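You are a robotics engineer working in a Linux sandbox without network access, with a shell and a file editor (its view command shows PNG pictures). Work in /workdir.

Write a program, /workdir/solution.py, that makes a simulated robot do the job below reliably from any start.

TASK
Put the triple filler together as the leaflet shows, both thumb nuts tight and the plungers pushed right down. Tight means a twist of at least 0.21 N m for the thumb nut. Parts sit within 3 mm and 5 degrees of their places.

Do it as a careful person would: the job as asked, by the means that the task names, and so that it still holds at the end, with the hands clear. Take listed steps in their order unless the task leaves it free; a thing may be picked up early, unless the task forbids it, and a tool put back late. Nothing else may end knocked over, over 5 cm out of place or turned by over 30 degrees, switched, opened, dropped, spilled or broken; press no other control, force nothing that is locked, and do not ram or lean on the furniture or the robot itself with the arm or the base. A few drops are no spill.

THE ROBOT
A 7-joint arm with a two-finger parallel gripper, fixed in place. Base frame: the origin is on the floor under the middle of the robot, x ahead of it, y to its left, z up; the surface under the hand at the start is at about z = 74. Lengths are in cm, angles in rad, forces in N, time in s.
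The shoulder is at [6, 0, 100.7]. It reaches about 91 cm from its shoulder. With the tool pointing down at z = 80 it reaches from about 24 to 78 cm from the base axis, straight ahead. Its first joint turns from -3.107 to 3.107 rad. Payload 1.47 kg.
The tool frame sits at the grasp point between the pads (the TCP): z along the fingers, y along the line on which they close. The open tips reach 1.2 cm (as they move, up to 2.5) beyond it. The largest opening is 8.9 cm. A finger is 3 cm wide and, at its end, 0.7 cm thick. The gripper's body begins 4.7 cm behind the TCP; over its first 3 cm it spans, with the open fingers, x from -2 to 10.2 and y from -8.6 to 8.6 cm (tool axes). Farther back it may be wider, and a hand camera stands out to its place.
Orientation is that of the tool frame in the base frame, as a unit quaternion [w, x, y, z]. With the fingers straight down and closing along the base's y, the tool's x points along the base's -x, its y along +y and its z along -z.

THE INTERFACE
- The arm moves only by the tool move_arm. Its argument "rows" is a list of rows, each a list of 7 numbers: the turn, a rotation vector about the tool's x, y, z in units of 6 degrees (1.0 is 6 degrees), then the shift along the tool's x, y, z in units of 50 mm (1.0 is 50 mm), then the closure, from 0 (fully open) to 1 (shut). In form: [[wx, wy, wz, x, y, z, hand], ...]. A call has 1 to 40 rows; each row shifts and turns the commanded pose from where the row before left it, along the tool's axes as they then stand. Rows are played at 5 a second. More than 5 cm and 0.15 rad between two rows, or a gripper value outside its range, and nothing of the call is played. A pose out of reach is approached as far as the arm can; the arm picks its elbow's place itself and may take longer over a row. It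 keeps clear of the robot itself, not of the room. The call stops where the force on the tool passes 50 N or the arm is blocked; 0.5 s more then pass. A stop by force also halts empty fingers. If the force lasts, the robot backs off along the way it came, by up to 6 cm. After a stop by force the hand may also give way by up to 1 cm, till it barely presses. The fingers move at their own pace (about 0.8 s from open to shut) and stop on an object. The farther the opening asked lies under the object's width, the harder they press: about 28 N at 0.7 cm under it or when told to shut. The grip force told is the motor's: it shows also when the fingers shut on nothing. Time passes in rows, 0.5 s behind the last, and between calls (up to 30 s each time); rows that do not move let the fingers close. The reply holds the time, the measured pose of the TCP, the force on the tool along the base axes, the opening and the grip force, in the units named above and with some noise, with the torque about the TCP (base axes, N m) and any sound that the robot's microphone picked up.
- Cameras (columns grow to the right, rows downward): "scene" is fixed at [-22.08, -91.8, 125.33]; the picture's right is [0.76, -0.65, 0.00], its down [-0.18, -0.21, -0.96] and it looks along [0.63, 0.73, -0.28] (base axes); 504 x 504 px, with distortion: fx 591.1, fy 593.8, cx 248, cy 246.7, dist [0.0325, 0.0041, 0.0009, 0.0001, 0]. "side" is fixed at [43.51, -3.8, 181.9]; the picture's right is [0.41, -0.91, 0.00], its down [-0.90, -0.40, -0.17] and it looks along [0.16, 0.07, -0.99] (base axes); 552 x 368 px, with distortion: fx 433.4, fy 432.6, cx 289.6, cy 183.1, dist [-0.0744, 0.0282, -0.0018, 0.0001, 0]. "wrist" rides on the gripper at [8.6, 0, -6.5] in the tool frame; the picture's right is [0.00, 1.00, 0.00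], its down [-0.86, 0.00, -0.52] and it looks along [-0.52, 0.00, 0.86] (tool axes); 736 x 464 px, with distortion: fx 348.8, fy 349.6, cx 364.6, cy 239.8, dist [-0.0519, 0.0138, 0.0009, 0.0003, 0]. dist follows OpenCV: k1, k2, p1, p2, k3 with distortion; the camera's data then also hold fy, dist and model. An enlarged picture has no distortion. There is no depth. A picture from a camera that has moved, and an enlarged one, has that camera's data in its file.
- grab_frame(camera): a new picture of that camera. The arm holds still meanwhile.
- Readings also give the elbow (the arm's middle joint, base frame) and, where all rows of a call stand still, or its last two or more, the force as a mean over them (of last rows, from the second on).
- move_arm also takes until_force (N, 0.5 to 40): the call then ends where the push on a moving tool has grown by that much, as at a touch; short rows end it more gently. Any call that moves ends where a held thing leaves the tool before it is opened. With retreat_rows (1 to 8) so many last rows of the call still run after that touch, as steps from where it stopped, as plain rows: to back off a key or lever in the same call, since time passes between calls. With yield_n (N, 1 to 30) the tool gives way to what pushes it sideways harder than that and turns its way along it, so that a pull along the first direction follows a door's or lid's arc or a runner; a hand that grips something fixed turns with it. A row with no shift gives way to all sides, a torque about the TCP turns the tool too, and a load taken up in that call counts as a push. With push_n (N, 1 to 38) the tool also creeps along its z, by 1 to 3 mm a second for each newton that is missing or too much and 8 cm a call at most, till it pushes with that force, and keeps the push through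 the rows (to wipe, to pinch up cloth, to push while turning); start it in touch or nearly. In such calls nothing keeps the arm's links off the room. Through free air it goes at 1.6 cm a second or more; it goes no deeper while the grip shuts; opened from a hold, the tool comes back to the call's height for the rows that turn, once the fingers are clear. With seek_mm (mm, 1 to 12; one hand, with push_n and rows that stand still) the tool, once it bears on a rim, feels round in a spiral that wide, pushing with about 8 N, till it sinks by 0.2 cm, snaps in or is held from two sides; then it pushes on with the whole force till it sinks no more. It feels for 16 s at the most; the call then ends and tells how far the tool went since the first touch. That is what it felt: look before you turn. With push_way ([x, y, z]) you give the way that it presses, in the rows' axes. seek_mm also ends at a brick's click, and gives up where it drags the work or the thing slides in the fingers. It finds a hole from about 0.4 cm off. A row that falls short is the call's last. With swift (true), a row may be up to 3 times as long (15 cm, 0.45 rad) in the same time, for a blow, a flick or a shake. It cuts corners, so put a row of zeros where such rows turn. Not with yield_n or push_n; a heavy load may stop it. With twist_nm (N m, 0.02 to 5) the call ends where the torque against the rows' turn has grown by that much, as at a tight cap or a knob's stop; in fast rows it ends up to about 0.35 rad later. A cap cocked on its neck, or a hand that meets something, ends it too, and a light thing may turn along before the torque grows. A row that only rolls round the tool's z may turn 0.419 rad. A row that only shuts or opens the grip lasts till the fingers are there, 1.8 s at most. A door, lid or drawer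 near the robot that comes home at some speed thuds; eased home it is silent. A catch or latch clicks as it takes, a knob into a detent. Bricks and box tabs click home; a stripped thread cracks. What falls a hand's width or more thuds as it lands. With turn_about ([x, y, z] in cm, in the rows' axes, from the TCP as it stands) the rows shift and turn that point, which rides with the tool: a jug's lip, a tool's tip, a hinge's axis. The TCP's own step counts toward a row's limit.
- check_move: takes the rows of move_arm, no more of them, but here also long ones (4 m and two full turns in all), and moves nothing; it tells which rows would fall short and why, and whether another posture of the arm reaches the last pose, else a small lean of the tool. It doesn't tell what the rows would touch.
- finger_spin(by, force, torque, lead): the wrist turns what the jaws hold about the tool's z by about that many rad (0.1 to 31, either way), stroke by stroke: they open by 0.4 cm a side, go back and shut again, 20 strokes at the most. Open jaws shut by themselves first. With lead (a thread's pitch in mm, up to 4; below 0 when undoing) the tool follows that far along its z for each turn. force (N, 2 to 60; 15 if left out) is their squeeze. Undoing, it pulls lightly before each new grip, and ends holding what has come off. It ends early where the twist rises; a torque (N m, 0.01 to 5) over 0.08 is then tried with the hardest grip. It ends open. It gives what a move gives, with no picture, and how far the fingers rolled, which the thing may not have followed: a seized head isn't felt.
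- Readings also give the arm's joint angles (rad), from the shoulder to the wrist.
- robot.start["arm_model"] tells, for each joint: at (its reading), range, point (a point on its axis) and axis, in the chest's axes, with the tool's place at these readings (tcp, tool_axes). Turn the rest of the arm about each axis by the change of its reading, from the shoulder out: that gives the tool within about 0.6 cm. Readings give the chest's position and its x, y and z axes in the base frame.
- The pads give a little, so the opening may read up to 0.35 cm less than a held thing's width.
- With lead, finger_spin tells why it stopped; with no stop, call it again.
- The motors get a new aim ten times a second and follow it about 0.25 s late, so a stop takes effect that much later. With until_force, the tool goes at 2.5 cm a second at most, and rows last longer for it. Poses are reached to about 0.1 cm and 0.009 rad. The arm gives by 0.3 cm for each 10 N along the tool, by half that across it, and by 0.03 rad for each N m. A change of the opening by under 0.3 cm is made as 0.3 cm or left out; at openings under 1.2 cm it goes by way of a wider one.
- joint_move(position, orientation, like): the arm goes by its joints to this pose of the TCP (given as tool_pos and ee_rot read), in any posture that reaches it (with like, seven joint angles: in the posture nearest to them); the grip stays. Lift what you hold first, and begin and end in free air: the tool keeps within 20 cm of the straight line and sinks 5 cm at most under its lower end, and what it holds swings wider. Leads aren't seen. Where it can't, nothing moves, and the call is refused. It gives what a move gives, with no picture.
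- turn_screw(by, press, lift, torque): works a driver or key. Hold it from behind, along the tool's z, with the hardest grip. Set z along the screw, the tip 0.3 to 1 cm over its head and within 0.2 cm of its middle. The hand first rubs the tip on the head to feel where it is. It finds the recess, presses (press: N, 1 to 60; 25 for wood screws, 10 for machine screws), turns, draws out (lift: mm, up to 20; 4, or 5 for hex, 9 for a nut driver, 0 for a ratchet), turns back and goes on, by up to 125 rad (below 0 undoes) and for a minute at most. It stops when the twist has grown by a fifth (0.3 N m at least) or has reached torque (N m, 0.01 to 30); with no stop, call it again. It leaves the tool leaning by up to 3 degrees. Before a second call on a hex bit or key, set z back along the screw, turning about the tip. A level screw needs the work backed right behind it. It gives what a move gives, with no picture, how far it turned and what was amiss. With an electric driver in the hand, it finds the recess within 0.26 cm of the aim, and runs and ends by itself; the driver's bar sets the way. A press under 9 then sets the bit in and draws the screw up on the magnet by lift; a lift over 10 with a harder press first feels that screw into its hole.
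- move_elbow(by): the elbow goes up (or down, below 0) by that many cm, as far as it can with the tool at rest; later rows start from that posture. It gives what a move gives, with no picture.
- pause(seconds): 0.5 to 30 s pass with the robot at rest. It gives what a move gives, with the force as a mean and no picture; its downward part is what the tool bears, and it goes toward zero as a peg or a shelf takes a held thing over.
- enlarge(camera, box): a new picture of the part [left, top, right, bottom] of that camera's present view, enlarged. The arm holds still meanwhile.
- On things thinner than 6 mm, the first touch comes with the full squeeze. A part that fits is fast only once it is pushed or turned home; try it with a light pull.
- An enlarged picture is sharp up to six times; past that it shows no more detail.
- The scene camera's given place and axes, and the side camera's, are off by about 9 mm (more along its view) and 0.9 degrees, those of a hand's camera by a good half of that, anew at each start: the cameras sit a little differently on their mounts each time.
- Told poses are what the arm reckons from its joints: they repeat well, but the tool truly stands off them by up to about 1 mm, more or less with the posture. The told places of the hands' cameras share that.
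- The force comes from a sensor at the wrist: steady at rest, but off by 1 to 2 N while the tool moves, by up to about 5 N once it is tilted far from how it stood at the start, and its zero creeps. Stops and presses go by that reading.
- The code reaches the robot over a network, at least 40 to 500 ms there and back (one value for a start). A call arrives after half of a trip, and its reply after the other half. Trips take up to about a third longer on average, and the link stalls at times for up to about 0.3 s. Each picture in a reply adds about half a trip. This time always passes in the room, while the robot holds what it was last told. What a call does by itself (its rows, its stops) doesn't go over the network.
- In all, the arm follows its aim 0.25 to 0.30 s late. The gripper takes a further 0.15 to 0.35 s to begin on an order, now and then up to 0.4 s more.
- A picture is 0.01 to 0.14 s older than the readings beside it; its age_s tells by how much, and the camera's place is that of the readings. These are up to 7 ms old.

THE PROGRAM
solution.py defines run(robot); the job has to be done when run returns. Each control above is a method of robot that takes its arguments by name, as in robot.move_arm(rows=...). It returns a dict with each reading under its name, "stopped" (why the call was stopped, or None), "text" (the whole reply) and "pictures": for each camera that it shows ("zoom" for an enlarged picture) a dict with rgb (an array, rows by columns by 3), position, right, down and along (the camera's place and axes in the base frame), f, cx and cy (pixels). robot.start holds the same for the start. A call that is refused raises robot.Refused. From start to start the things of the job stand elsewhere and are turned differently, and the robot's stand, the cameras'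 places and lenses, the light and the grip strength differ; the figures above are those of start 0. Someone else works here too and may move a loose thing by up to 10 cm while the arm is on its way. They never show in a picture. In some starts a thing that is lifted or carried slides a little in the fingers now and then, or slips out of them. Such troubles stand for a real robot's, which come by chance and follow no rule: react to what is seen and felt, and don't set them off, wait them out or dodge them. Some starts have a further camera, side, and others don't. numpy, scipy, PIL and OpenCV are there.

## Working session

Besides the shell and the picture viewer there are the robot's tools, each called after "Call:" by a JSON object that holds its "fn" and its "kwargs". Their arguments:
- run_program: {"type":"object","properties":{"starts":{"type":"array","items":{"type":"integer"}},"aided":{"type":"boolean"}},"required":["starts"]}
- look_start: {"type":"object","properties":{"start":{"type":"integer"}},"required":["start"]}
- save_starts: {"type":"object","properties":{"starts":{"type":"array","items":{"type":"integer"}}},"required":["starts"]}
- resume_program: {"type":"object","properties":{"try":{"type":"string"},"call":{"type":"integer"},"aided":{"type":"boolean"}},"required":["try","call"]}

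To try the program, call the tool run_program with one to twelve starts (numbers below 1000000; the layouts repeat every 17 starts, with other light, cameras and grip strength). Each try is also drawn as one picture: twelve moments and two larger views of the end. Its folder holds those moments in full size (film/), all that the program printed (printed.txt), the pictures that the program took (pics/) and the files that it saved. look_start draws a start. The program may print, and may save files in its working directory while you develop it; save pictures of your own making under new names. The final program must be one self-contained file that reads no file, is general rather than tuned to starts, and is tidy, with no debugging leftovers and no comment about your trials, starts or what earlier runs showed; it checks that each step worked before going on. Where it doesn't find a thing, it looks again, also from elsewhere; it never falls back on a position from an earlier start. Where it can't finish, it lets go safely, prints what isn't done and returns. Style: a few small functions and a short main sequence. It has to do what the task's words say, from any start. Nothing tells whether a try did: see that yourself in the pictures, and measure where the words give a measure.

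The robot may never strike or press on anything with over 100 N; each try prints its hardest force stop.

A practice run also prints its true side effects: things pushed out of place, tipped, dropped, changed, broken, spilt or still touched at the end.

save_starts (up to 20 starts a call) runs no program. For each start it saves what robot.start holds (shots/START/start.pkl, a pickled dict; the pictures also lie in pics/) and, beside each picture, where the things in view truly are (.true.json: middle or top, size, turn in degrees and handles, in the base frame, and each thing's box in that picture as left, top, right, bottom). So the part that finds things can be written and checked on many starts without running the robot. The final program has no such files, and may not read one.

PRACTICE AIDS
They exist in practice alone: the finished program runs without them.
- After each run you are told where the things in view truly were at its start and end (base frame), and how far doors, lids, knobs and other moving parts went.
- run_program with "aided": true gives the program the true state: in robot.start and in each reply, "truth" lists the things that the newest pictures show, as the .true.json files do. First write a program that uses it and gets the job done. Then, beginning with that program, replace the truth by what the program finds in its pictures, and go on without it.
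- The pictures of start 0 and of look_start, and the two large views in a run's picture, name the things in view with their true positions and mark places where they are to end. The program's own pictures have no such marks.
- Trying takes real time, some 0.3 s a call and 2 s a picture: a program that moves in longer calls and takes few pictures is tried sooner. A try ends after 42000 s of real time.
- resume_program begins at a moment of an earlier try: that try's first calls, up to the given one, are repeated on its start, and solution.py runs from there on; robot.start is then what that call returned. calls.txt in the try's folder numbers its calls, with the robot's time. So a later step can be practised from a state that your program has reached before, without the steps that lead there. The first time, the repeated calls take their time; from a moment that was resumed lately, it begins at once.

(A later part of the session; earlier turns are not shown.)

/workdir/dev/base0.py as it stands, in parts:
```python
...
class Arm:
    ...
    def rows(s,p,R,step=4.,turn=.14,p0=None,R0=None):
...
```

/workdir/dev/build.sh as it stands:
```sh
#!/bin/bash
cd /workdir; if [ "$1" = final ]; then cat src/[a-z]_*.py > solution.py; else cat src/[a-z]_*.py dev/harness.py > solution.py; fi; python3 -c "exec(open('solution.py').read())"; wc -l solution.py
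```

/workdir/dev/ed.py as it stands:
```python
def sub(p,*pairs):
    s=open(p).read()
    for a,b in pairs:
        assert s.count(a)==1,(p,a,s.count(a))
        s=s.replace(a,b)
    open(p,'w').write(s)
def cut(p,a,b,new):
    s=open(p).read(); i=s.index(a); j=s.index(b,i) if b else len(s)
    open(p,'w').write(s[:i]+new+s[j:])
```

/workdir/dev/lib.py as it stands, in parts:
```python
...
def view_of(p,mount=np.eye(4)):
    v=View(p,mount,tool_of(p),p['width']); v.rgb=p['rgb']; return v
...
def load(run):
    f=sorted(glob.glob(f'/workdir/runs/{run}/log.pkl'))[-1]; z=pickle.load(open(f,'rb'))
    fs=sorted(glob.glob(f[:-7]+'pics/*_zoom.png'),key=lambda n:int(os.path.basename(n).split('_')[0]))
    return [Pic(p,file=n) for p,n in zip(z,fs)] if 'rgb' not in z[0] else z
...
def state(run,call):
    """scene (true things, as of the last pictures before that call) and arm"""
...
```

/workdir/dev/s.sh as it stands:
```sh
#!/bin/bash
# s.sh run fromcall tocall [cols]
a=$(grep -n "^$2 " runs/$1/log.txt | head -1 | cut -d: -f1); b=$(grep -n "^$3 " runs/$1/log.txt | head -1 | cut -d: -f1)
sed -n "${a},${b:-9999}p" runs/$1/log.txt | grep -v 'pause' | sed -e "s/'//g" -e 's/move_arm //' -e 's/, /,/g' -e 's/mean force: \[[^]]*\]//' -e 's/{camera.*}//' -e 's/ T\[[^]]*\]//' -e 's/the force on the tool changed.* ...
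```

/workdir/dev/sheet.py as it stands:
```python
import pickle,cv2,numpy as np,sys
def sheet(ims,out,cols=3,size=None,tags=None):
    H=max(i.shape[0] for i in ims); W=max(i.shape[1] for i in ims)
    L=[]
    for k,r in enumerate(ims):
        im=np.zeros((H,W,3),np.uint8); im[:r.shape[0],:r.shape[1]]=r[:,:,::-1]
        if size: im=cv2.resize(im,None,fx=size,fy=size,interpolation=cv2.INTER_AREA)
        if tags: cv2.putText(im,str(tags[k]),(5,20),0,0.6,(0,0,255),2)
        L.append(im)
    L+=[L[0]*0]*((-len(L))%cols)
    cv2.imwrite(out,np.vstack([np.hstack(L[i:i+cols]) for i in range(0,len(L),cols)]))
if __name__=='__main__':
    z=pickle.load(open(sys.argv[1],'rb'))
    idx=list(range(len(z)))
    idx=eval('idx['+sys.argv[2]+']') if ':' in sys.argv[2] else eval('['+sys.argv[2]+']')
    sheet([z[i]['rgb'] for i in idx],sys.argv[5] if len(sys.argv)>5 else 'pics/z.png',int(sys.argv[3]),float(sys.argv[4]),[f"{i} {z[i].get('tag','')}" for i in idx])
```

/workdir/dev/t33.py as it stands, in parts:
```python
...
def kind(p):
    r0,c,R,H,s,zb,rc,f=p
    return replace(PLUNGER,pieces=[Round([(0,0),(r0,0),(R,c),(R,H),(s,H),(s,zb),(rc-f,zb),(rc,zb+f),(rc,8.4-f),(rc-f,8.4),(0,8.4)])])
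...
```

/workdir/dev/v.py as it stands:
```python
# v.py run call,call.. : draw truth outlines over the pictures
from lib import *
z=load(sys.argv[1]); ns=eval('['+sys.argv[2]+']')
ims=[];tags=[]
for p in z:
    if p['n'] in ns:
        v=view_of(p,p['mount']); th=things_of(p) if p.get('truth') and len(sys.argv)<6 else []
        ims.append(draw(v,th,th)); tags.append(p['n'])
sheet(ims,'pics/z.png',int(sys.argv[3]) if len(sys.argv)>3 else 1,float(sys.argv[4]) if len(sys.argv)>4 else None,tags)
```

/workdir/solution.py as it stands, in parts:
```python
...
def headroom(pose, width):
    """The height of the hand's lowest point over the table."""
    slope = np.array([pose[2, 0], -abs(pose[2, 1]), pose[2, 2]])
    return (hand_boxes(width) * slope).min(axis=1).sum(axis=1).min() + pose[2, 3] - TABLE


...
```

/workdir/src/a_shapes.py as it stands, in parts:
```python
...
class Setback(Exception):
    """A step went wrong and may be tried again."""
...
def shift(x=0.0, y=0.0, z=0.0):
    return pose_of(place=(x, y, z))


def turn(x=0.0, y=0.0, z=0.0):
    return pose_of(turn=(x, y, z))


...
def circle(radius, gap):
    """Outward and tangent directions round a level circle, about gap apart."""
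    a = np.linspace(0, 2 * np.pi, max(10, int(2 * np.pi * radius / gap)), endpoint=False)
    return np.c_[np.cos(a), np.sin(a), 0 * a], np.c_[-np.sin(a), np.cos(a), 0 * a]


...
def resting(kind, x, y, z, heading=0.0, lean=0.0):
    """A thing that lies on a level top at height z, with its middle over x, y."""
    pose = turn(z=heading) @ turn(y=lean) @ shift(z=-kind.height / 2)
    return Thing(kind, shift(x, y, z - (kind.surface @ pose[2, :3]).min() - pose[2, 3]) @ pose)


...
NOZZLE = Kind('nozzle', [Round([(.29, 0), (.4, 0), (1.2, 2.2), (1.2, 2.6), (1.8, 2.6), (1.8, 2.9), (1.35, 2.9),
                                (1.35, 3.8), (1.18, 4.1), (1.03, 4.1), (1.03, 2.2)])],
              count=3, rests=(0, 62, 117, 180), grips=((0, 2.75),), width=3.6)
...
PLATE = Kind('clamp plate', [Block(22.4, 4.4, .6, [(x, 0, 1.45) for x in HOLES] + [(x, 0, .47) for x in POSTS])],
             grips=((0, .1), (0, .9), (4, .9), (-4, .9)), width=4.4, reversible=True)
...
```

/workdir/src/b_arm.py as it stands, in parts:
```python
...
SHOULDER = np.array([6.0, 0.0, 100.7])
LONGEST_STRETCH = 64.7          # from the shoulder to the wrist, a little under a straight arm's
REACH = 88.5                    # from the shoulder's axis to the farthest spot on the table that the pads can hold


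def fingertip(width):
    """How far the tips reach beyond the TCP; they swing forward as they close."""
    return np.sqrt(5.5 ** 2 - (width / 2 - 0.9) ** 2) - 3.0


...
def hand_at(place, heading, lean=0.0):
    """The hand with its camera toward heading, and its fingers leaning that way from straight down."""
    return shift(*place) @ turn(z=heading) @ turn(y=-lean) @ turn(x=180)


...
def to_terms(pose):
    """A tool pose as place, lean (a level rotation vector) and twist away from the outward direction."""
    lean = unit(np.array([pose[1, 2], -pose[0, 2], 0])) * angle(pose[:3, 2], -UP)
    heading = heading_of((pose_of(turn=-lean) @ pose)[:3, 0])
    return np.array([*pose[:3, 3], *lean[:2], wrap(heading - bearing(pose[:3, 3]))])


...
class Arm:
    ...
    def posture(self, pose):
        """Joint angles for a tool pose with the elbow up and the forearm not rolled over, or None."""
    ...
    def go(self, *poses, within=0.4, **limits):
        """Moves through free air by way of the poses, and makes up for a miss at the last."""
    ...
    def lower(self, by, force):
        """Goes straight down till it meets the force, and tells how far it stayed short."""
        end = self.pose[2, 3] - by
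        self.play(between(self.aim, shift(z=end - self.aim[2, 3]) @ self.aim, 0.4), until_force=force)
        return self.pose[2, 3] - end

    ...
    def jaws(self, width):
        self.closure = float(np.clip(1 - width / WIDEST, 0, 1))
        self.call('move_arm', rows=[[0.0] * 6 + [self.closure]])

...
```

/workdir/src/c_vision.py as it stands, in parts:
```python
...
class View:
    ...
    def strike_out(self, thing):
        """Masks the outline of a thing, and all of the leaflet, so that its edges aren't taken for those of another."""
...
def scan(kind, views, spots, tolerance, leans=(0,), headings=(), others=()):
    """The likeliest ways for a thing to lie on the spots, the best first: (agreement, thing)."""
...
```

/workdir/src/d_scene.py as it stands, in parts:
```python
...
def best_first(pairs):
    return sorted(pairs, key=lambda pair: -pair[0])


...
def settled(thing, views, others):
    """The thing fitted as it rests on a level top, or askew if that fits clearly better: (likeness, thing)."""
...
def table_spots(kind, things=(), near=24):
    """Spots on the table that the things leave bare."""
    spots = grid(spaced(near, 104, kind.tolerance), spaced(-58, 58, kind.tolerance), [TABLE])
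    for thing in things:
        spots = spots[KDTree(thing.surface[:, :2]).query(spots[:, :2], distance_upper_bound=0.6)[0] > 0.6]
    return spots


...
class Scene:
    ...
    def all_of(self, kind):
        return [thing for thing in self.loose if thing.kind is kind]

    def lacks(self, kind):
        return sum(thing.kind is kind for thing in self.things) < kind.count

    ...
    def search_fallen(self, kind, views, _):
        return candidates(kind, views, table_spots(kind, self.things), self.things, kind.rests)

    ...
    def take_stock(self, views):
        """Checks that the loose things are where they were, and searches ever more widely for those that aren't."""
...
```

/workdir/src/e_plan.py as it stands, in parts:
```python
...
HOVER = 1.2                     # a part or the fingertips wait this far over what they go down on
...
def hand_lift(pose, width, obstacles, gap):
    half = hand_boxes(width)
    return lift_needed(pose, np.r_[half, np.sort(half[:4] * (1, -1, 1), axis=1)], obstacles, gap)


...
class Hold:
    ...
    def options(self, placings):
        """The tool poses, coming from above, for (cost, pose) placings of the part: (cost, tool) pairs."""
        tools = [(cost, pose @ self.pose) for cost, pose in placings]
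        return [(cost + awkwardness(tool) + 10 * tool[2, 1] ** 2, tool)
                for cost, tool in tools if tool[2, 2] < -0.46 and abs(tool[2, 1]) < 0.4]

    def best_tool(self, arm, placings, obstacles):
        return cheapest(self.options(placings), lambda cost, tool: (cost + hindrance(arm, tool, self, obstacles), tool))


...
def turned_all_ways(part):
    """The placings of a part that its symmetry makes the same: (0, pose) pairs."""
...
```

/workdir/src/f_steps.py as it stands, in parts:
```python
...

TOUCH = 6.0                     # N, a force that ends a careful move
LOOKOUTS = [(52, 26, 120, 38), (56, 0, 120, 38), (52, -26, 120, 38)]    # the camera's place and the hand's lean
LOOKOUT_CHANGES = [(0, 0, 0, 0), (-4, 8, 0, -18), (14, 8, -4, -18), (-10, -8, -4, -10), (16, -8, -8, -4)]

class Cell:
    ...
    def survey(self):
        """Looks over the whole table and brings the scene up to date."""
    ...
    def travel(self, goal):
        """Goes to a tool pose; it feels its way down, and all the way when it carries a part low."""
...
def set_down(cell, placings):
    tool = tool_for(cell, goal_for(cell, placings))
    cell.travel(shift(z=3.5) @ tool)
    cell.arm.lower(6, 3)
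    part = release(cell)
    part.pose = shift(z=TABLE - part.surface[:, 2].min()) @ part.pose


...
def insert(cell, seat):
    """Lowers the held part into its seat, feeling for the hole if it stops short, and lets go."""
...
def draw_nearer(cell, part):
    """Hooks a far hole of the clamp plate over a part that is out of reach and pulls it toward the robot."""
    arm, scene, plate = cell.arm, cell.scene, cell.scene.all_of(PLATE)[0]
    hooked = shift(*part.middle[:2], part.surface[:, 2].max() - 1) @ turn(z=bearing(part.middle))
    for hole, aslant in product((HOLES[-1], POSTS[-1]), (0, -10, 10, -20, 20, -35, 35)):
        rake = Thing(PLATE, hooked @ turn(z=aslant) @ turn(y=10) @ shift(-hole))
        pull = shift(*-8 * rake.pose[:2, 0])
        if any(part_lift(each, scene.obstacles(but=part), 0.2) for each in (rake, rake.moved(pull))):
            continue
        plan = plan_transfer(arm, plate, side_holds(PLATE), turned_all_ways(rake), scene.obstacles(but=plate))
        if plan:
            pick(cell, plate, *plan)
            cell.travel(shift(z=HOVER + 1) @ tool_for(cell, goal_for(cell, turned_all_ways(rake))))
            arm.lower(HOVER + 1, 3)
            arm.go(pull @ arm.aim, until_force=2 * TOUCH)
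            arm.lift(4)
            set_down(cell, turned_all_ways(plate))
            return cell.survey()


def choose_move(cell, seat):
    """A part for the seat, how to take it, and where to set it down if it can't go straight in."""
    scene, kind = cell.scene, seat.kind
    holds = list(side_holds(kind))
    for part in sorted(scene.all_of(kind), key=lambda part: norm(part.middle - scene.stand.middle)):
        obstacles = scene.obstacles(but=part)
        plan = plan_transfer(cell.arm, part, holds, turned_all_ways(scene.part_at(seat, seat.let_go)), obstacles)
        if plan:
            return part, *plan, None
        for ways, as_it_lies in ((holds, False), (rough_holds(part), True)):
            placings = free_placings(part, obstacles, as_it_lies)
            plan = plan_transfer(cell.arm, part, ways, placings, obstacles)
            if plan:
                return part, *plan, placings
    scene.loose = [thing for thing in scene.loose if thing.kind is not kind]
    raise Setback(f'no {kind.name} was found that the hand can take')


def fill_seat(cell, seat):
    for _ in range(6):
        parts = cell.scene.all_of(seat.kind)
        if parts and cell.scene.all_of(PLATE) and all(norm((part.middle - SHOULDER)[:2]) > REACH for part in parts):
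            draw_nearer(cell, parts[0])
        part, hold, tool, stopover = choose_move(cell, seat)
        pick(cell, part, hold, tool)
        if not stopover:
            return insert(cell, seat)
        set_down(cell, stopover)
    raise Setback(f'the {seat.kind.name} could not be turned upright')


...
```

View /workdir/pics/z.png

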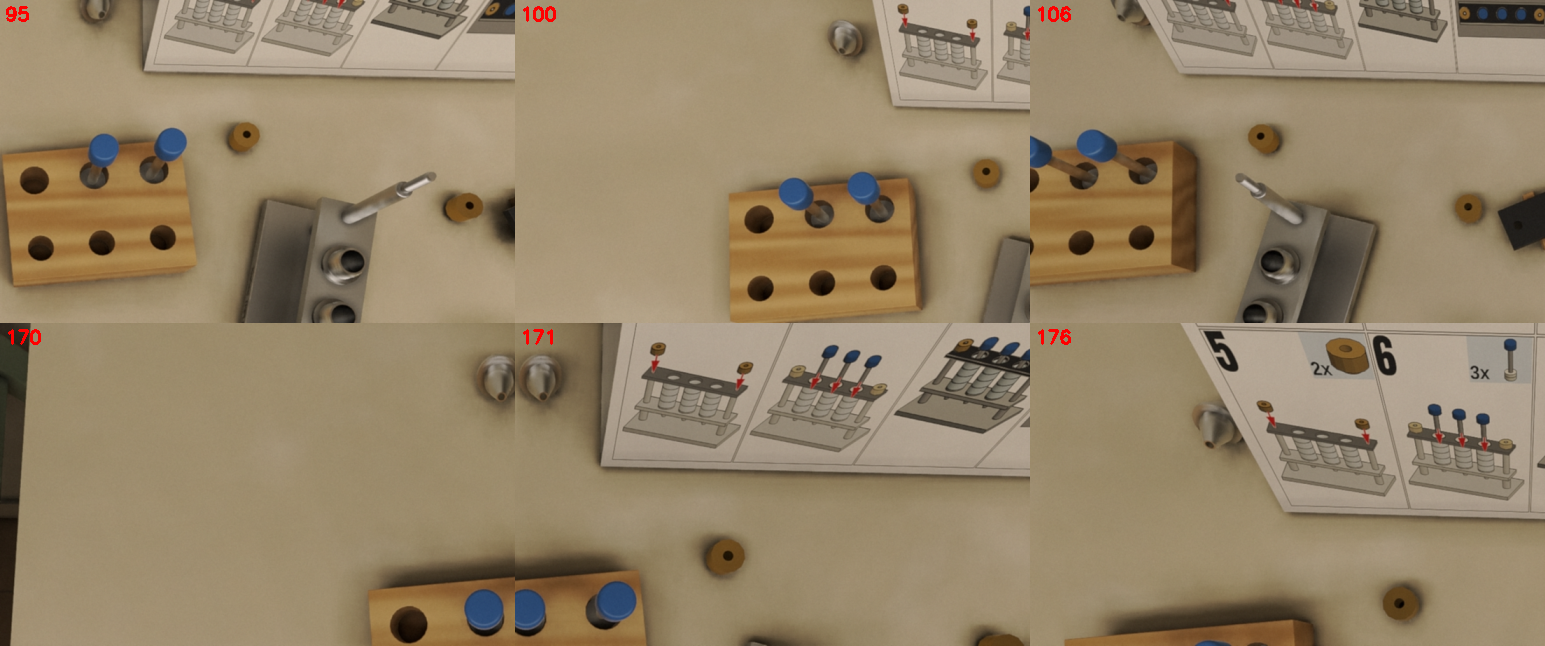

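```bash
cd /workdir && export OMP_NUM_THREADS=1 OPENBLAS_NUM_THREADS=1 && python3 - <<'E'
import glob,re,collections
C=collections.Counter(); N=collections.Counter(); M=collections.Counter(); rows=[]
for f in sorted(glob.glob('runs/0[2-4]*/log.txt')):
    k=None
    for l in open(f):
        m=re.match(r'# >>> pick\s+([a-z ]+)\[',l)
        if m: k=m[1]; N[k]+=1
        if 'held thing left' in l and l[0]!='#' and 'injected' not in l and "'rows'" in l:
            C[k]+=1; rows.append((k[-4:],re.search(r'in row (\d+)',l)[1] if 'in row' in l else '?',re.search(r"'rows': (\d+)",l)[1]))
        if l.startswith('# !!! look_again'): M[k]+=1
print(N,C,M,rows,sep='\n')
E
cd dev; python3 - <<'E'
from lib import *
run='043_start64'; z=load(run)
for n0 in (94,170):
    i=[k for k,p in enumerate(z) if p['n']==n0][0]
    views=[view_of(p,p['mount']) for p in z[i:i+12]]
    sc,arm,*_=state(run,z[i+11]['n']); noz=sc.all_of(NOZZLE)[0]; sc.loose.remove(noz)
    for v,t in product(views,sc.things): v.strike_out(t)
    print(n0,noz.middle,noz.lean,noz.heading)
    for l,t in sc.search_fallen(NOZZLE,views,0)[:5]: print('  ',round(l,2),t.middle,round(t.lean),round(t.heading))
    for a,t in scan(NOZZLE,views,table_spots(NOZZLE,sc.things),.3,NOZZLE.rests)[:14]: print('   scan',round(a,2),t.middle,round(t.lean),round(t.heading))
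    best=best_first(settled(resting(NOZZLE,92.1,17.8,74,h,117),views,sc.things) for h in range(0,360,15))[0]; print('true',best[0],best[1].middle,best[1].lean,best[1].heading)
E
```

```text
Counter({'lunger': 279, 'nozzle': 273, 'barrel': 201, 'mb nut': 131, 'plate': 57})
Counter({'mb nut': 7, 'lunger': 6, 'nozzle': 5, 'barrel': 4, 'plate': 2})
Counter({'lunger': 14, 'nozzle': 13, 'barrel': 5, 'mb nut': 1})
[(' nut', '10', '34'), (' nut', '11', '27'), ('nger', '24', '40'), (' nut', '12', '40'), (' nut', '8', '36'), ('nger', '27', '40'), ('nger', '1', '1'), ('zzle', '7', '28'), ('zzle', '4', '15'), ('rrel', '13', '34'), ('zzle', '4', '16'), ('nger', '14', '15'), ('late', '3', '3'), (' nut', '12', '33'), ('zzle', '3', '40'), (' nut', '9', '32'), ('rrel', '23', '29'), ('rrel', '15', '40'), ('rrel', '7', '7'), ('nger', '22', '34'), ('zzle', '4', '11'), ('late', '4', '33'), (' nut', '4', '34'), ('nger', '7', '33')]
94 [92.1 17.8 75.1] 117.0 90.0
   0.73 [92.02 17.73 76.  ] 117 6
   0.49 [91.93 17.51 76.  ] 117 -1
   0.43 [93.52 18.04 75.33] 62 -165
   0.41 [93.55 18.04 75.33] 62 -172
   0.41 [93.46 17.97 75.33] 62 -174
   scan 0.56 [92.01 17.53 76.  ] 117 0
   scan 0.51 [43.78 15.74 76.05] 0 0
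   scan 0.51 [93.51 18.13 75.33] 62 -170
   scan 0.5 [92.01 17.53 76.  ] 117 -5
   scan 0.5 [93.51 17.53 75.33] 62 178
   scan 0.49 [92.01 17.83 76.  ] 117 13
   scan 0.49 [93.21 18.13 75.33] 62 -157
   scan 0.44 [71.94 24.73 76.05] 0 0
   scan 0.44 [93.21 18.43 75.33] 62 -144
   scan 0.43 [93.51 17.24 75.33] 62 165
   scan 0.41 [93.21 18.43 75.33] 62 -132
   scan 0.41 [ 54.26 -22.33  76.05] 0 0
   scan 0.41 [93.21 17.24 75.33] 62 152
   scan 0.38 [92.91 17.83 76.05] 180 0
true 0.730789173496213 [92.03 17.73 76.  ] 117.0 6.063856624427258
170 [92.1 17.8 75.1] 117.0 90.0
   0.47 [92.01 17.87 76.  ] 117 12
   0.44 [91.97 17.5  76.  ] 117 -1
   0.43 [91.95 17.55 76.  ] 117 0
   0.29 [93.67 18.   75.33] 62 -173
   0.21 [97.17 16.58 75.33] 62 -17
   scan 0.54 [92.01 17.53 76.  ] 117 0
   scan 0.51 [92.01 17.83 76.  ] 117 13
   scan 0.47 [92.01 17.53 76.  ] 117 -5
   scan 0.46 [ 48.57 -30.42  75.33] 62 0
   scan 0.46 [93.21 17.53 75.33] 62 165
   scan 0.45 [ 50.97 -31.02  76.05] 0 0
   scan 0.45 [93.21 17.83 75.33] 62 178
   scan 0.45 [ 48.57 -30.42  75.33] 62 -5
   scan 0.45 [71.94 25.03 76.05] 180 0
   scan 0.44 [93.21 18.13 75.33] 62 -170
   scan 0.43 [93.21 17.24 75.33] 62 152
   scan 0.43 [93.21 18.43 75.33] 62 -157
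   scan 0.41 [ 48.87 -31.02  75.33] 62 13
   scan 0.41 [ 48.57 -30.42  75.33] 62 -18
true 0.5426165768148707 [91.98 17.72 76.  ] 117.0 4.099671076438811
```

```bash
cd /workdir && cat dev/resume.py; python3 - <<'E'
import sys; sys.path.insert(0,'dev')
from ed import *
sub('src/b_arm.py',("REACH = 88.5                    # from the shoulder's axis to the farthest spot on the table that the pads can hold\n",""))
sub('src/f_steps.py',
 ("TOUCH = 6.0                     # N, a force that ends a careful move\n","TOUCH = 6.0                     # N, a force that ends a careful move\nFAR = 80.0                      # from the shoulder's axis; beyond this a part may be out of reach\n"),
 ("LOOKOUT_CHANGES = [(0, 0, 0, 0), (-4, 8, 0, -18), (14, 8, -4, -18), (-10, -8, -4, -10), (16, -8, -8, -4)]",
  "LOOKOUT_CHANGES = [(0, 0, 0, 0), (-4, 8, 0, -18), (14, 10, -10, 4), (14, 8, -4, -18), (-10, -8, -4, -10), (16, -8, -8, -4)]"),
 ("""            set_down(cell, turned_all_ways(plate))
            return cell.survey()
""",'''            return set_down(cell, turned_all_ways(plate))


def slide_clear(cell, plate):
    """Hooks an edge of the shut fingers into the plate's middle hole and draws the plate toward free room."""
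    arm, obstacles = cell.arm, cell.scene.obstacles(but=plate)
    room = KDTree(obstacles[:, :2])
    pull = max(5 * circle(5, 1)[0], key=lambda way: room.query((plate.surface + way)[:, :2])[0].min())
    hook = Hold(hand_at((0, 0, 0), 0, 35) @ shift(1.5, 0, -fingertip(0)), width=0, opening=0)
    all_round = [(0, shift(*plate.middle) @ turn(z=spin)) for spin in range(0, 360, 15)]
    _, tool = hook.best_tool(arm, all_round, np.vstack([obstacles - share * pull for share in (0, 0.5, 1)]))
    if tool is not None:
        arm.jaws(0)
        cell.travel(shift(z=HOVER + 1) @ tool)
        arm.lower(HOVER + 1.15, 3)
        arm.go(shift(*pull) @ arm.aim, until_force=2 * TOUCH)


def get_at(cell, part):
    """Tries to bring a part that the hand can't take to where it can."""
    if part.kind is PLATE:
        slide_clear(cell, part)
    elif cell.scene.all_of(PLATE) and norm((part.middle - SHOULDER)[:2]) > FAR:
        draw_nearer(cell, part)
'''),
 ("""                return part, *plan, placings
    scene.loose = [thing for thing in scene.loose if thing.kind is not kind]
    raise Setback(f'no {kind.name} was found that the hand can take')
""","""                return part, *plan, placings
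    return None
"""),
 ("""        parts = cell.scene.all_of(seat.kind)
        if parts and cell.scene.all_of(PLATE) and all(norm((part.middle - SHOULDER)[:2]) > REACH for part in parts):
            draw_nearer(cell, parts[0])
        part, hold, tool, stopover = choose_move(cell, seat)
""","""        move = choose_move(cell, seat)
        if move is None:
            for part in cell.scene.all_of(seat.kind)[:1]:
                get_at(cell, part)
            cell.scene.forget(seat.kind)
            raise Setback(f'no {seat.kind.name} was found that the hand can take')
        part, hold, tool, stopover = move
"""))
sub('src/d_scene.py',("    def lacks(self, kind):","    def forget(self, kind):\n        self.loose = [thing for thing in self.loose if thing.kind is not kind]\n\n    def lacks(self, kind):"))
E
for s in 61 66; do grep -n "injected\|left the tool\|missed" runs/043_start$s/log.txt | cut -c1-150 | tail -4; done; grep take_stock runs/043_start6[16]/log.txt | grep -o "start..\|late[^;]*" | tr '\n' ' '
```

```text
# resume.py RUN CALL: dev build whose calibration is replaced by the state of that run at that call
from lib import *
run,call=sys.argv[1],int(sys.argv[2]); stand=None; fast=set(); done=False
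for line,z,pic,seated in events(run):
    if pic is not None and z[pic]['n']>call: break
    S=seated
    if line.startswith('# find_stand'): stand=parse_things(line.split('->')[1])[0]
    if line.startswith('# >>> pick') and 'lunger' in line: done=True
mount=[p for p in z if p['n']<=call][-1]['mount']
os.system('/workdir/dev/build.sh')
open('/workdir/solution.py','a').write(f'''
def _cal(s):
    s.camera.mount=np.array({mount.tolist()}); s.scene=Scene(Thing(STAND,np.array({stand.pose.tolist()})))
    s.scene.seated={{SEATS[i]:h for i,h in {[(SEATS.index(s),h) for s,h in S.items()]}}}
    if {done}: s.scene.fastened=set(NUT_SEATS)
Cell.calibrate_camera=_cal
if {done}: del STEPS['screwing the thumb nuts tight']
''')
print(len(S),'seated',done,stand.middle,stand.heading)
412:# !!! insert injected drop 
451:# !!! pick the fingers missed the clamp plate 
491:395 move_arm {'rows': 33, 'until_force': 6.0} t958.6 p[57.6, -18.6, 82.95] F[0.2, 0.0, 0.3] T[-0.04, 0.03, 0.02] w0.96 g0.1 stopped in row 4: the 
492:# !!! set_down stopped in row 4: the held thing left the tool 
288:233 move_arm {'rows': 31, 'until_force': 6.0} t546.0 p[53.86, -11.43, 92.1] F[-0.2, -0.2, 0.5] T[0.02, -0.03, 0.0] w0.0 g23.3 mean force: [-0.24, 
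289:# !!! insert injected drop 
388:312 move_arm {'rows': 33, 'until_force': 6.0} t729.3 p[53.89, -20.03, 91.67] F[-0.1, 0.1, 0.1] T[-0.01, 0.0, -0.01] w0.0 g19.9 mean force: [-0.1, 
389:# !!! insert injected drop 
start61 late 72,-24,1.6 l0 q1.02 start61 late 72,-24,1.6 l0 q0.97 start61 late 72,-24,1.6 l0 q0.97 start61 late 72,-24,1.6 l0 q0.96 start61 late 72,-24,1.6 l0 q0.98 start61 late 50,-14,1.3 l9 q0.82 LACKS  start61 late 51,-13,1.4 l4 q0.78 LACKS  start61 late 48,-12,0.9 l22 q1.03 LACKS  start61 late 48,-12,0.9 l23 q1.06 LACKS  start61 late start61 late 48,-12,0.8 l20 q0.98 LACKS  start61 late start61 late 48,-12,0.9 l22 q1.04 LACKS  start61 late 48,-12,1.1 l5 q0.75 LACKS  start61 late start61 late 48,-12,0.9 l23 q0.98 LACKS  start61 late start61 late 48,-12,0.9 l22 q1.03 LACKS  start61 late 48,-12,0.9 l23 q1.03 LACKS  start66 late 70,-36,1.6 l0 q1.15 start66 late 70,-36,1.6 l0 q1.18 start66 late 70,-36,1.6 l0 q1.13 start66 late 70,-36,1.6 l0 q1.16 start66 late 55,-20,0.0 l0 q1.18 LACKS  start66 late 55,-20,0.7 l0 q0.78 LACKS  start66 late 55,-20,0.0 l0 q1.24 LACKS  start66 late 55,-20,0.1 l1 q1.02 LACKS  start66 late 55,-20,0.0 l0 q1.12 LACKS  start66 late 55,-20,0.0 l0 q1.20 LACKS  start66 late 55,-20,0.7 l0 q0.77 LACKS  start66 late 55,-20,0.0 l0 q1.18 LACKS  start66 late 55,-20,0.0 l0 q1.12 LACKS  start66 late 55,-20,0.0 l0 q1.18 LACKS  start66 late 55,-20,0.0 l0 q1.18 LACKS  start66 late 55,-20,0.0 l0 q1.19 LACKS  start66 late 55,-20,0.0 l0 q1.20 LACKS  start66 late 55,-20,0.0 l0 q1.06 LACKS  
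```

```bash
cd /workdir/dev && export OMP_NUM_THREADS=1 OPENBLAS_NUM_THREADS=1 && python3 resume.py 043_start66 312 && echo "STEPS=dict(list(STEPS.items())[:4])" >> ../solution.py
```

```text
1676 solution.py
6 seated False [ 53.79 -11.44  81.05] -0.6
```

Call:
{"fn": "resume_program", "kwargs": {"try": "043_start66", "call": 312, "aided": true}}

```text
start 66: the program ran to its end; ended at 887 s after 69 calls; force stops 0; side effects: none; picture: runs/044_start66/film.png
truly, at the start (base frame, cm): filler stand middle [53.8, -11.4, 81.1], turned 180.0 degrees; filler nozzle middle [53.3, 16.7, 76.0], turned -153.0 degrees; filler barrel middle [76.0, -14.8, 77.0], turned 145.0 degrees; filler plunger middle [70.6, 31.4, 78.8], turned -91.0 degrees; filler nozzle middle [76.8, 2.2, 76.0], turned -16.0 degrees; filler barrel middle [60.6, -37.4, 77.0], turned 59.0 degrees; filler plunger middle [46.0, 11.7, 78.2], turned -91.0 degrees; filler nozzle middle [59.2, -0.7, 76.0], turned 21.0 degrees; filler barrel middle [43.7, -32.2, 77.0], turned -112.0 degrees; filler plunger middle [62.3, 9.5, 78.2], turned 15.0 degrees; clamp plate middle [70.3, -36.0, 75.9], turned -97.0 degrees; thumb nut middle [66.4, -1.4, 74.7], turned 80.0 degrees; thumb nut middle [77.9, -6.0, 74.7], turned -102.0 degrees; filler rack middle [67.0, 25.5, 75.7], turned -91.0 degrees
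truly, at the end (base frame, cm): filler stand middle [53.8, -11.4, 81.1], turned 180.0 degrees; filler nozzle middle [58.8, -11.5, 79.0], turned 150.0 degrees; filler barrel middle [48.9, -11.4, 82.9], turned 134.0 degrees; filler plunger middle [70.6, 31.4, 78.8], turned -91.0 degrees; filler nozzle middle [53.9, -11.5, 79.0], turned -71.0 degrees; filler barrel middle [58.9, -11.5, 82.9], turned 83.0 degrees; filler plunger middle [46.0, 11.7, 78.2], turned -91.0 degrees; filler nozzle middle [48.9, -11.4, 79.0], turned -2.0 degrees; filler barrel middle [53.8, -11.5, 82.9], turned -44.0 degrees; filler plunger middle [62.3, 9.5, 78.2], turned 15.0 degrees; clamp plate middle [53.9, -11.4, 86.2], turned 0.0 degrees; thumb nut middle [66.4, -1.4, 74.7], turned 80.0 degrees; thumb nut middle [77.9, -6.0, 74.7], turned -102.0 degrees; plate rest middle [70.3, -36.0, 74.8], turned -97.0 degrees; leaflet middle [95.1, -4.3, 87.3], turned -89.0 degrees; filler rack middle [67.0, 25.5, 75.7], turned -91.0 degrees
Setback: no clamp plate was found that the hand can take
The filler is assembled.
cpu 142 s, 29 pics, 267 MB
```

```bash
cd /workdir && export OMP_NUM_THREADS=1 OPENBLAS_NUM_THREADS=1 && dev/s.sh 044_start66 20 31 170; grep take_stock runs/044_start66/log.txt | grep -o "late[^;]*"; cd dev; python3 resume.py 043_start61 395 && echo "STEPS=dict(list(STEPS.items())[:4])" >> ../solution.py
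```

```text
20 enlarge  pic11
# find_stand    -> 0.91 stand[53.81,-11.45,81.05] l0.0 h-0.4 fits 0.91
# check_seat  seat( plate 0)  ->  None foot 11.83 off 0.14 lean 0.1 fits 0.33
# check_seat  seat(barrel 5)  ->  5.9 foot 5.94 off 0.03 lean 0.1 fits 1.33
# check_seat  seat(barrel 0)  ->  5.9 foot 5.94 off 0.05 lean 0.1 fits 1.38
# check_seat  seat(barrel -5)  ->  5.9 foot 5.94 off 0.07 lean 0.3 fits 1.41
# take_stock   ->  rack 67,25,0.0 l0 q1.10; flet 93,-4,0.1 l29 q1.23; nger 46,12,0.0 l0 q1.27; nger 71,31,0.6 l0 q1.24; nger 62,9,0.0 l0 q1.21;  nut 78,-6,0.0 l0 q1.16;  
21 {1} t774.8 p[49.22,26.03,109.66] F[0.0,-0.1,0.3] w0.0 g20.3 
22 {1} t775.7 p[49.22,26.03,109.66] F[0.0,0.0,0.2] w0.0 g20.3 
25 {16,uf6.0} t789.7 p[54.74,-20.26,79.35] F[-0.1,-0.1,0.2] w0.0 g20.8 
26 {6,uf3} t791.6 p[54.65,-20.3,76.99] F[-0.1,-0.3,0.1] w0.0 g20.6 
27 {2,uf12.0} t794.2 p[51.61,-24.28,77.04] F[0.0,-0.2,0.0] w0.0 g19.9 
28 {17} t798.2 p[51.5,-24.25,101.05] F[-0.1,-0.2,0.1] w0.0 g20.8 
31 enlarge  pic12
late 55,-20,0.0 l0 q1.18 LACKS 
late 53,-23,0.0 l0 q1.27 LACKS 
1676 solution.py
6 seated False [52.08 -6.63 81.05] 140.2
```

Call:
{"fn": "resume_program", "kwargs": {"try": "043_start61", "call": 395, "aided": true}}

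```text
start 61: the program ran to its end; ended at 1898 s after 362 calls; force stops 0; side effects: none; picture: runs/045_start61/film.png
truly, at the start (base frame, cm): filler stand middle [52.0, -6.7, 81.1], turned 140.0 degrees; filler nozzle middle [69.8, 6.3, 76.0], turned 156.0 degrees; filler barrel middle [79.2, -27.8, 77.0], turned -13.0 degrees; filler plunger middle [63.5, 35.3, 78.2], turned -162.0 degrees; filler nozzle middle [77.1, 37.6, 76.0], turned 164.0 degrees; filler barrel middle [61.3, -37.7, 77.0], turned -64.0 degrees; filler plunger middle [64.6, 21.0, 78.8], turned -101.0 degrees; filler nozzle middle [82.9, 23.4, 76.0], turned 158.0 degrees; filler barrel middle [48.5, -29.5, 77.0], turned 178.0 degrees; filler plunger middle [63.5, 15.1, 78.8], turned -101.0 degrees; clamp plate middle [71.7, -23.8, 75.9], turned -91.0 degrees; thumb nut middle [74.1, 12.5, 74.7], turned 99.0 degrees; thumb nut middle [73.3, -2.2, 74.7], turned -18.0 degrees
truly, at the end (base frame, cm): filler stand middle [52.0, -6.7, 81.1], turned 140.0 degrees; filler nozzle middle [55.8, -9.9, 79.0], turned 142.0 degrees; filler barrel middle [52.0, -6.7, 82.9], turned 1.0 degrees; filler plunger middle [63.5, 35.3, 78.2], turned -162.0 degrees; filler nozzle middle [48.2, -3.4, 79.0], turned -142.0 degrees; filler barrel middle [48.2, -3.4, 82.9], turned -16.0 degrees; filler plunger middle [64.6, 21.0, 78.8], turned -101.0 degrees; filler nozzle middle [52.0, -6.6, 79.0], turned 130.0 degrees; filler barrel middle [55.8, -9.9, 82.9], turned -144.0 degrees; filler plunger middle [63.5, 15.1, 78.8], turned -101.0 degrees; clamp plate middle [47.8, -11.7, 75.3], turned -36.0 degrees; thumb nut middle [74.1, 12.5, 74.7], turned 99.0 degrees; thumb nut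 middle [73.3, -2.2, 74.7], turned -18.0 degrees; plate rest middle [71.7, -23.8, 74.8], turned -91.0 degrees
Setback: no clamp plate was found that the hand can take
Setback: no clamp plate was found that the hand can take
Setback: no clamp plate was found that the hand can take
Setback: no clamp plate was found that the hand can take
Setback: no clamp plate was found that the hand can take
Setback: no clamp plate was found that the hand can take
Setback: no clamp plate was found that the hand can take
Setback: no clamp plate was found that the hand can take
Setback: no clamp plate was found that the hand can take
Setback: no clamp plate was found that the hand can take
Setback: no clamp plate was found that the hand can take
Setback: no clamp plate was found that the hand can take
Setback: no clamp plate was found that the hand can take
Setback: the fingers missed the clamp plate
Setback: no clamp plate was found that the hand can take
Not done: laying the clamp plate on
cpu 1540 s, 181 pics, 302 MB
```

```bash
cd /workdir && export OMP_NUM_THREADS=1 OPENBLAS_NUM_THREADS=1 && grep -c "until_force': 12" runs/045_start61/log.txt; grep take_stock runs/045_start61/log.txt | grep -o "late[^;]*" | tr '\n' '|'; cd dev; python3 - <<'E'
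from lib import *
run='045_start61'; z=load(run)
sc,arm,*_=state('043_start61',420)
print(sc.stand.middle,[(t.kind.name,t.middle) for t in sc.loose])
sc.forget(PLATE)
views=[view_of(p,p['mount']) for p in z[:12]]; sc.take_stock(views); plate=sc.all_of(PLATE)[0]; print(plate.middle,plate.lean)
obstacles=sc.obstacles(but=plate); room = KDTree(obstacles[:, :2])
pull = max(5 * circle(5, 1)[0], key=lambda way: room.query((plate.surface + way)[:, :2])[0].min()); print(pull)
obst=np.vstack([obstacles - share * pull for share in (0, 0.5, 1)])
for lean in (-20,-10,0,20,35,50,60):
    hook = Hold(hand_at((0, 0, 0), 0, lean) @ shift(1.5*np.sign(lean), 0, -fingertip(0)), width=0, opening=0)
    all_round = [(0, shift(*plate.middle) @ turn(z=spin)) for spin in range(0, 360, 15)]
    c,tool=hook.best_tool(arm, all_round,obst); print(lean,c,None if tool is None else to_terms(tool))
    print('   ',[(round(hand_lift(t,0,obst,.12),1).item() if hand_lift(t,0,obst,.12) else 0,'P'*(arm.posture(t) is not None)) for _,t in hook.options(all_round)])
E
cd ..; python3 dev/v.py 045_start61 12,13,14,15 2 0.9 x
```

```text
9
late 48,-12,0.9 l23 q1.00 LACKS |late 48,-12,0.9 l22 q1.03 LACKS |late 48,-12,0.9 l22 q1.05 LACKS |late|late 48,-12,0.8 l21 q1.03 LACKS |late 48,-12,0.9 l22 q1.00 LACKS |late|late 48,-12,1.2 l10 q0.78 LACKS |late 48,-12,0.8 l22 q1.04|late|late|late 48,-12,0.8 l20 q1.01 LACKS |late|late 48,-12,1.2 l9 q0.78 LACKS |late 48,-12,1.1 l19 q1.05 LACKS |[52.02 -6.6  81.05] [('plunger', array([63.5, 35.3, 78.2])), ('plunger', array([64.6, 21. , 78.8])), ('plunger', array([63.5, 15.1, 78.8])), ('clamp plate', array([ 47.7 , -11.9 ,  78.47])), ('thumb nut', array([74.1 , 12.5 , 74.75])), ('thumb nut', array([73.3 , -2.2 , 74.75])), ('rack', array([61.2, 21.7, 75.7])), ('plate rest', array([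 71.7, -23.8,  74.8])), ('leaflet', array([91.83, -4.4 , 87.21]))]
[ 47.73 -11.81  75.15] 23.11366062565428
[-3.06 -3.95  0.  ]
-20 2.5331557502512574 [  48.02  -11.31   77.94   17.32  -10.   -104.94]
    [(8.6, 'P'), (6.4, 'P'), (6.4, 'P'), (6.3, 'P'), (6.4, 'P'), (6.4, 'P'), (6.4, 'P'), (8.6, 'P'), (6.4, 'P'), (6.4, 'P'), (5.9, 'P'), (3.2, 'P'), (0, 'P'), (0, 'P'), (0, 'P'), (0, 'P'), (0, 'P'), (0, 'P'), (0, 'P'), (0, 'P'), (3.3, 'P'), (6.1, 'P'), (6.4, 'P'), (8.5, 'P')]
-10 4.54144250768234 [ 48.   -10.79  77.8    9.66  -2.59 -90.59]
    [(5.8, 'P'), (4.3, 'P'), (4.3, 'P'), (4.3, 'P'), (4.3, 'P'), (4.3, 'P'), (4.3, 'P'), (5.3, 'P'), (4.4, 'P'), (6.2, 'P'), (6.2, 'P'), (6.0, ''), (3.5, 'P'), (0, 'P'), (0, 'P'), (0, 'P'), (0, 'P'), (0, 'P'), (0.0, 'P'), (3.6, 'P'), (6.0, 'P'), (6.2, 'P'), (6.3, 'P'), (6.5, 'P')]
0 inf None
    [(4.6, 'P'), (2.4, 'P'), (2.4, 'P'), (2.4, 'P'), (2.4, 'P'), (2.4, 'P'), (2.4, 'P'), (4.4, 'P'), (6.3, 'P'), (6.3, 'P'), (6.3, 'P'), (4.0, ''), (4.0, 'P'), (0.5, 'P'), (0.5, 'P'), (0.5, 'P'), (0.5, 'P'), (0.5, 'P'), (0.5, 'P'), (4.0, 'P'), (6.3, 'P'), (6.3, 'P'), (6.3, 'P'), (4.6, 'P')]
20 4.25744253920423 [ 48.29 -11.66  77.94   5.18 -19.32  30.42]
    [(0, 'P'), (0, 'P'), (0.1, 'P'), (0.1, 'P'), (0.1, 'P'), (0.1, 'P'), (0, 'P'), (0, 'P'), (3.3, 'P'), (6.1, 'P'), (6.4, ''), (6.4, ''), (4.9, ''), (5.0, 'P'), (5.0, 'P'), (3.2, 'P'), (4.3, 'P'), (4.9, 'P'), (5.0, 'P'), (5.0, 'P'), (6.4, 'P'), (6.4, 'P'), (5.9, 'P'), (3.2, 'P')]
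35 2.6259722510954164 [ 47.61 -11.93  78.    24.75 -24.75  60.99]
    [(0, 'P'), (0, 'P'), (0, 'P'), (0, 'P'), (0, 'P'), (0, 'P'), (0, 'P'), (0, 'P'), (0.6, 'P'), (6.1, 'P'), (6.7, ''), (6.9, ''), (6.7, ''), (6.1, 'P'), (6.2, 'P'), (6.2, 'P'), (6.2, 'P'), (6.2, 'P'), (6.1, 'P'), (6.9, 'P'), (6.9, 'P'), (6.3, 'P'), (5.2, 'P'), (0.1, 'P')]
50 2.721804298819015 [ 47.1  -12.44  77.86  35.36 -35.36  61.84]
    [(0, 'P'), (0, 'P'), (0, 'P'), (0, 'P'), (0, 'P'), (0, 'P'), (0, 'P'), (0, 'P'), (0.2, 'P'), (6.6, 'P'), (8.1, ''), (9.4, ''), (9.3, ''), (8.2, 'P'), (7.7, 'P'), (7.7, 'P'), (7.7, 'P'), (7.7, 'P'), (7.9, 'P'), (9.2, 'P'), (9.3, 'P'), (8.4, 'P'), (4.8, 'P'), (0, 'P')]
60 3.6245010752833324 [ 46.77 -12.77  77.66  42.43 -42.43  62.38]
    [(0, 'P'), (0, 'P'), (0, 'P'), (0, 'P'), (0, 'P'), (0, 'P'), (0, 'P'), (0, 'P'), (0, 'P'), (6.4, 'P'), (10.4, ''), (11.7, ''), (11.6, ''), (10.9, 'P'), (9.6, 'P'), (9.6, 'P'), (9.6, 'P'), (9.6, 'P'), (10.7, 'P'), (11.6, 'P'), (11.6, 'P'), (10.4, 'P'), (3.9, 'P'), (0, 'P')]
```

View /workdir/runs/045_start61/film.png

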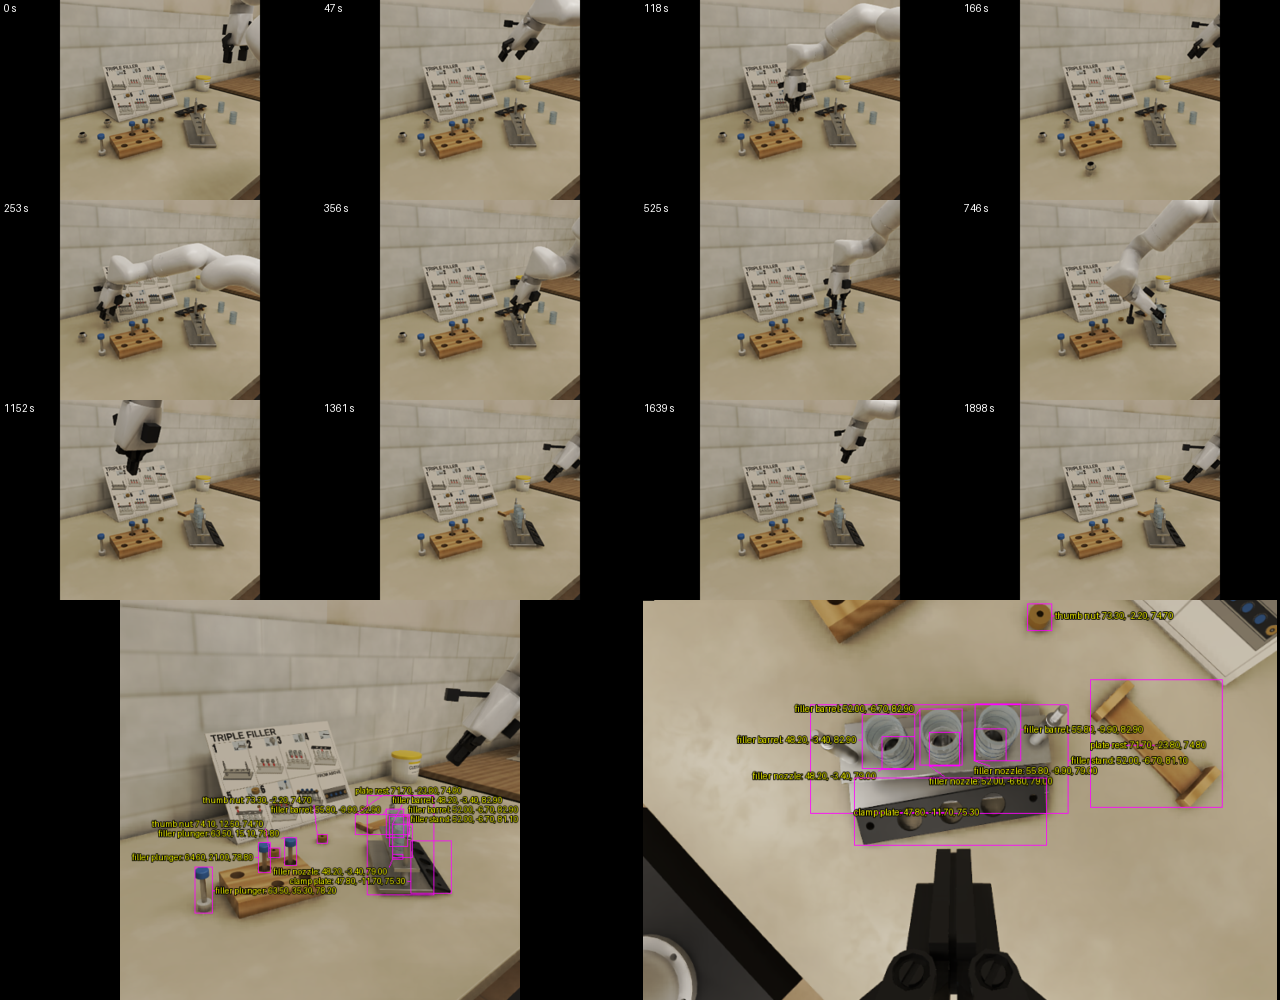

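```bash
cd /workdir && grep -B3 "until_force': 12" runs/045_start61/log.txt | cut -c1-200 | head -24; grep -n "def slide_clear" -A16 src/f_steps.py
```

```text
24 joint_move {} t1017.2 p[47.51, -11.95, 100.97] F[0.0, 0.0, 0.4] T[-0.06, 0.02, 0.0] w0.0 g20.8 
25 move_arm {'rows': 15, 'until_force': 6.0} t1026.4 p[47.68, -11.88, 80.18] F[0.2, 0.0, 0.4] T[-0.05, 0.03, 0.01] w0.0 g20.1 
26 move_arm {'rows': 6, 'until_force': 3} t1028.7 p[47.62, -11.87, 78.02] F[-0.3, -0.3, 0.6] T[-0.07, 0.02, -0.01] w0.0 g20.7 stopped in row 6: the force on the tool changed by as much as was asked; t
27 move_arm {'rows': 2, 'until_force': 12.0} t1031.5 p[44.6, -15.84, 78.07] F[-0.1, 0.1, 0.4] T[-0.06, 0.01, -0.02] w0.0 g20.4 
--
50 joint_move {} t1086.9 p[47.59, -12.0, 101.0] F[0.0, -0.1, 0.3] T[-0.03, 0.02, 0.0] w0.0 g21.1 
51 move_arm {'rows': 15, 'until_force': 6.0} t1096.1 p[47.67, -12.03, 80.18] F[-0.1, 0.0, 0.4] T[-0.05, 0.01, 0.0] w0.0 g20.7 
52 move_arm {'rows': 6, 'until_force': 3} t1098.4 p[47.64, -12.05, 77.96] F[-0.4, -0.6, 0.5] T[-0.02, 0.01, 0.01] w0.0 g20.8 stopped in row 6: the force on the tool changed by as much as was asked; th
53 move_arm {'rows': 2, 'until_force': 12.0} t1101.2 p[44.64, -16.0, 77.98] F[-0.1, 0.2, 0.4] T[-0.07, 0.01, -0.02] w0.0 g20.3 
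--
76 joint_move {} t1158.2 p[47.57, -12.05, 100.99] F[-0.3, 0.3, 0.2] T[-0.07, -0.03, -0.04] w0.0 g20.8 
77 move_arm {'rows': 15, 'until_force': 6.0} t1167.4 p[47.72, -12.03, 80.17] F[0.0, 0.1, 0.4] T[-0.07, 0.0, -0.02] w0.0 g20.5 
78 move_arm {'rows': 6, 'until_force': 3} t1169.7 p[47.7, -12.05, 77.95] F[-0.5, -0.2, 0.8] T[-0.08, -0.02, -0.03] w0.0 g20.6 stopped in row 6: the force on the tool changed by as much as was asked; t
79 move_arm {'rows': 2, 'until_force': 12.0} t1172.5 p[44.67, -15.99, 77.97] F[-0.1, 0.2, 0.2] T[-0.06, 0.0, -0.02] w0.0 g20.0 
--
121 joint_move {} t1271.3 p[47.6, -12.08, 100.98] F[-0.1, 0.0, 0.3] T[-0.04, -0.01, -0.01] w0.0 g21.0 
122 move_arm {'rows': 15, 'until_force': 6.0} t1280.6 p[47.66, -12.05, 80.21] F[-0.1, 0.3, 0.3] T[-0.08, -0.01, -0.03] w0.0 g20.1 
123 move_arm {'rows': 6, 'until_force': 3} t1282.9 p[47.65, -12.03, 77.97] F[-0.2, -0.2, 0.1] T[-0.03, -0.04, -0.01] w0.0 g20.2 stopped in row 6: the force on the tool changed by as much as was asked;
124 move_arm {'rows': 2, 'until_force': 12.0} t1285.7 p[44.66, -15.97, 77.99] F[-0.3, -0.2, 0.3] T[-0.03, -0.04, -0.02] w0.0 g20.4 
--
147 joint_move {} t1342.3 p[47.62, -12.14, 101.05] F[-0.2, 0.2, 0.1] T[-0.06, -0.03, -0.03] w0.0 g20.4 
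148 move_arm {'rows': 15, 'until_force': 6.0} t1351.6 p[47.76, -12.05, 80.17] F[-0.3, 0.2, -0.1] T[-0.04, -0.05, -0.02] w0.0 g20.2 
149 move_arm {'rows': 6, 'until_force': 3} t1353.8 p[47.73, -12.1, 77.96] F[-0.3, -0.4, 0.6] T[-0.04, -0.02, -0.03] w0.0 g20.4 stopped in row 6: the force on the tool changed by as much as was asked; 
150 move_arm {'rows': 2, 'until_force': 12.0} t1356.6 p[44.65, -15.95, 77.96] F[-0.3, 0.2, -0.1] T[-0.03, -0.05, -0.03] w0.0 g20.6 
238:def slide_clear(cell, plate):
239-    """Hooks an edge of the shut fingers into the plate's middle hole and draws the plate toward free room."""
240-    arm, obstacles = cell.arm, cell.scene.obstacles(but=plate)
241-    room = KDTree(obstacles[:, :2])
242-    pull = max(5 * circle(5, 1)[0], key=lambda way: room.query((plate.surface + way)[:, :2])[0].min())
243-    hook = Hold(hand_at((0, 0, 0), 0, 35) @ shift(1.5, 0, -fingertip(0)), width=0, opening=0)
244-    all_round = [(0, shift(*plate.middle) @ turn(z=spin)) for spin in range(0, 360, 15)]
245-    _, tool = hook.best_tool(arm, all_round, np.vstack([obstacles - share * pull for share in (0, 0.5, 1)]))
246-    if tool is not None:
247-        arm.jaws(0)
248-        cell.travel(shift(z=HOVER + 1) @ tool)
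249-        arm.lower(HOVER + 1.15, 3)
250-        arm.go(shift(*pull) @ arm.aim, until_force=2 * TOUCH)
251-
252-
253-def get_at(cell, part):
254-    """Tries to bring a part that the hand can't take to where it can."""
```

```bash
cd /workdir && export OMP_NUM_THREADS=1 OPENBLAS_NUM_THREADS=1 && python3 - <<'E'
import sys; sys.path.insert(0,'dev')
from ed import *
sub('src/f_steps.py',
 ("    all_round = [(0, shift(*plate.middle) @ turn(z=spin)) for spin in range(0, 360, 15)]\n",
  "    hole = turned_all_ways(plate)[0][1] @ shift(z=PLATE.height / 2)\n    all_round = [(0, hole @ turn(z=spin)) for spin in range(0, 360, 15)]\n"),
 ("        arm.go(shift(*pull) @ arm.aim, until_force=2 * TOUCH)\n",
  "        slope, lowest = -pull @ hole[:3, 2], 0.15 - headroom(arm.aim, 0)\n"
  "        arm.go(*(shift(*share * pull[:2], max(share * slope, lowest)) @ arm.aim for share in (0.5, 1)), until_force=2 * TOUCH)\n"))
E
cd dev; python3 resume.py 043_start61 395 && echo "STEPS=dict(list(STEPS.items())[:4])" >> ../solution.py
```

```text
1678 solution.py
6 seated False [52.08 -6.63 81.05] 140.2
```

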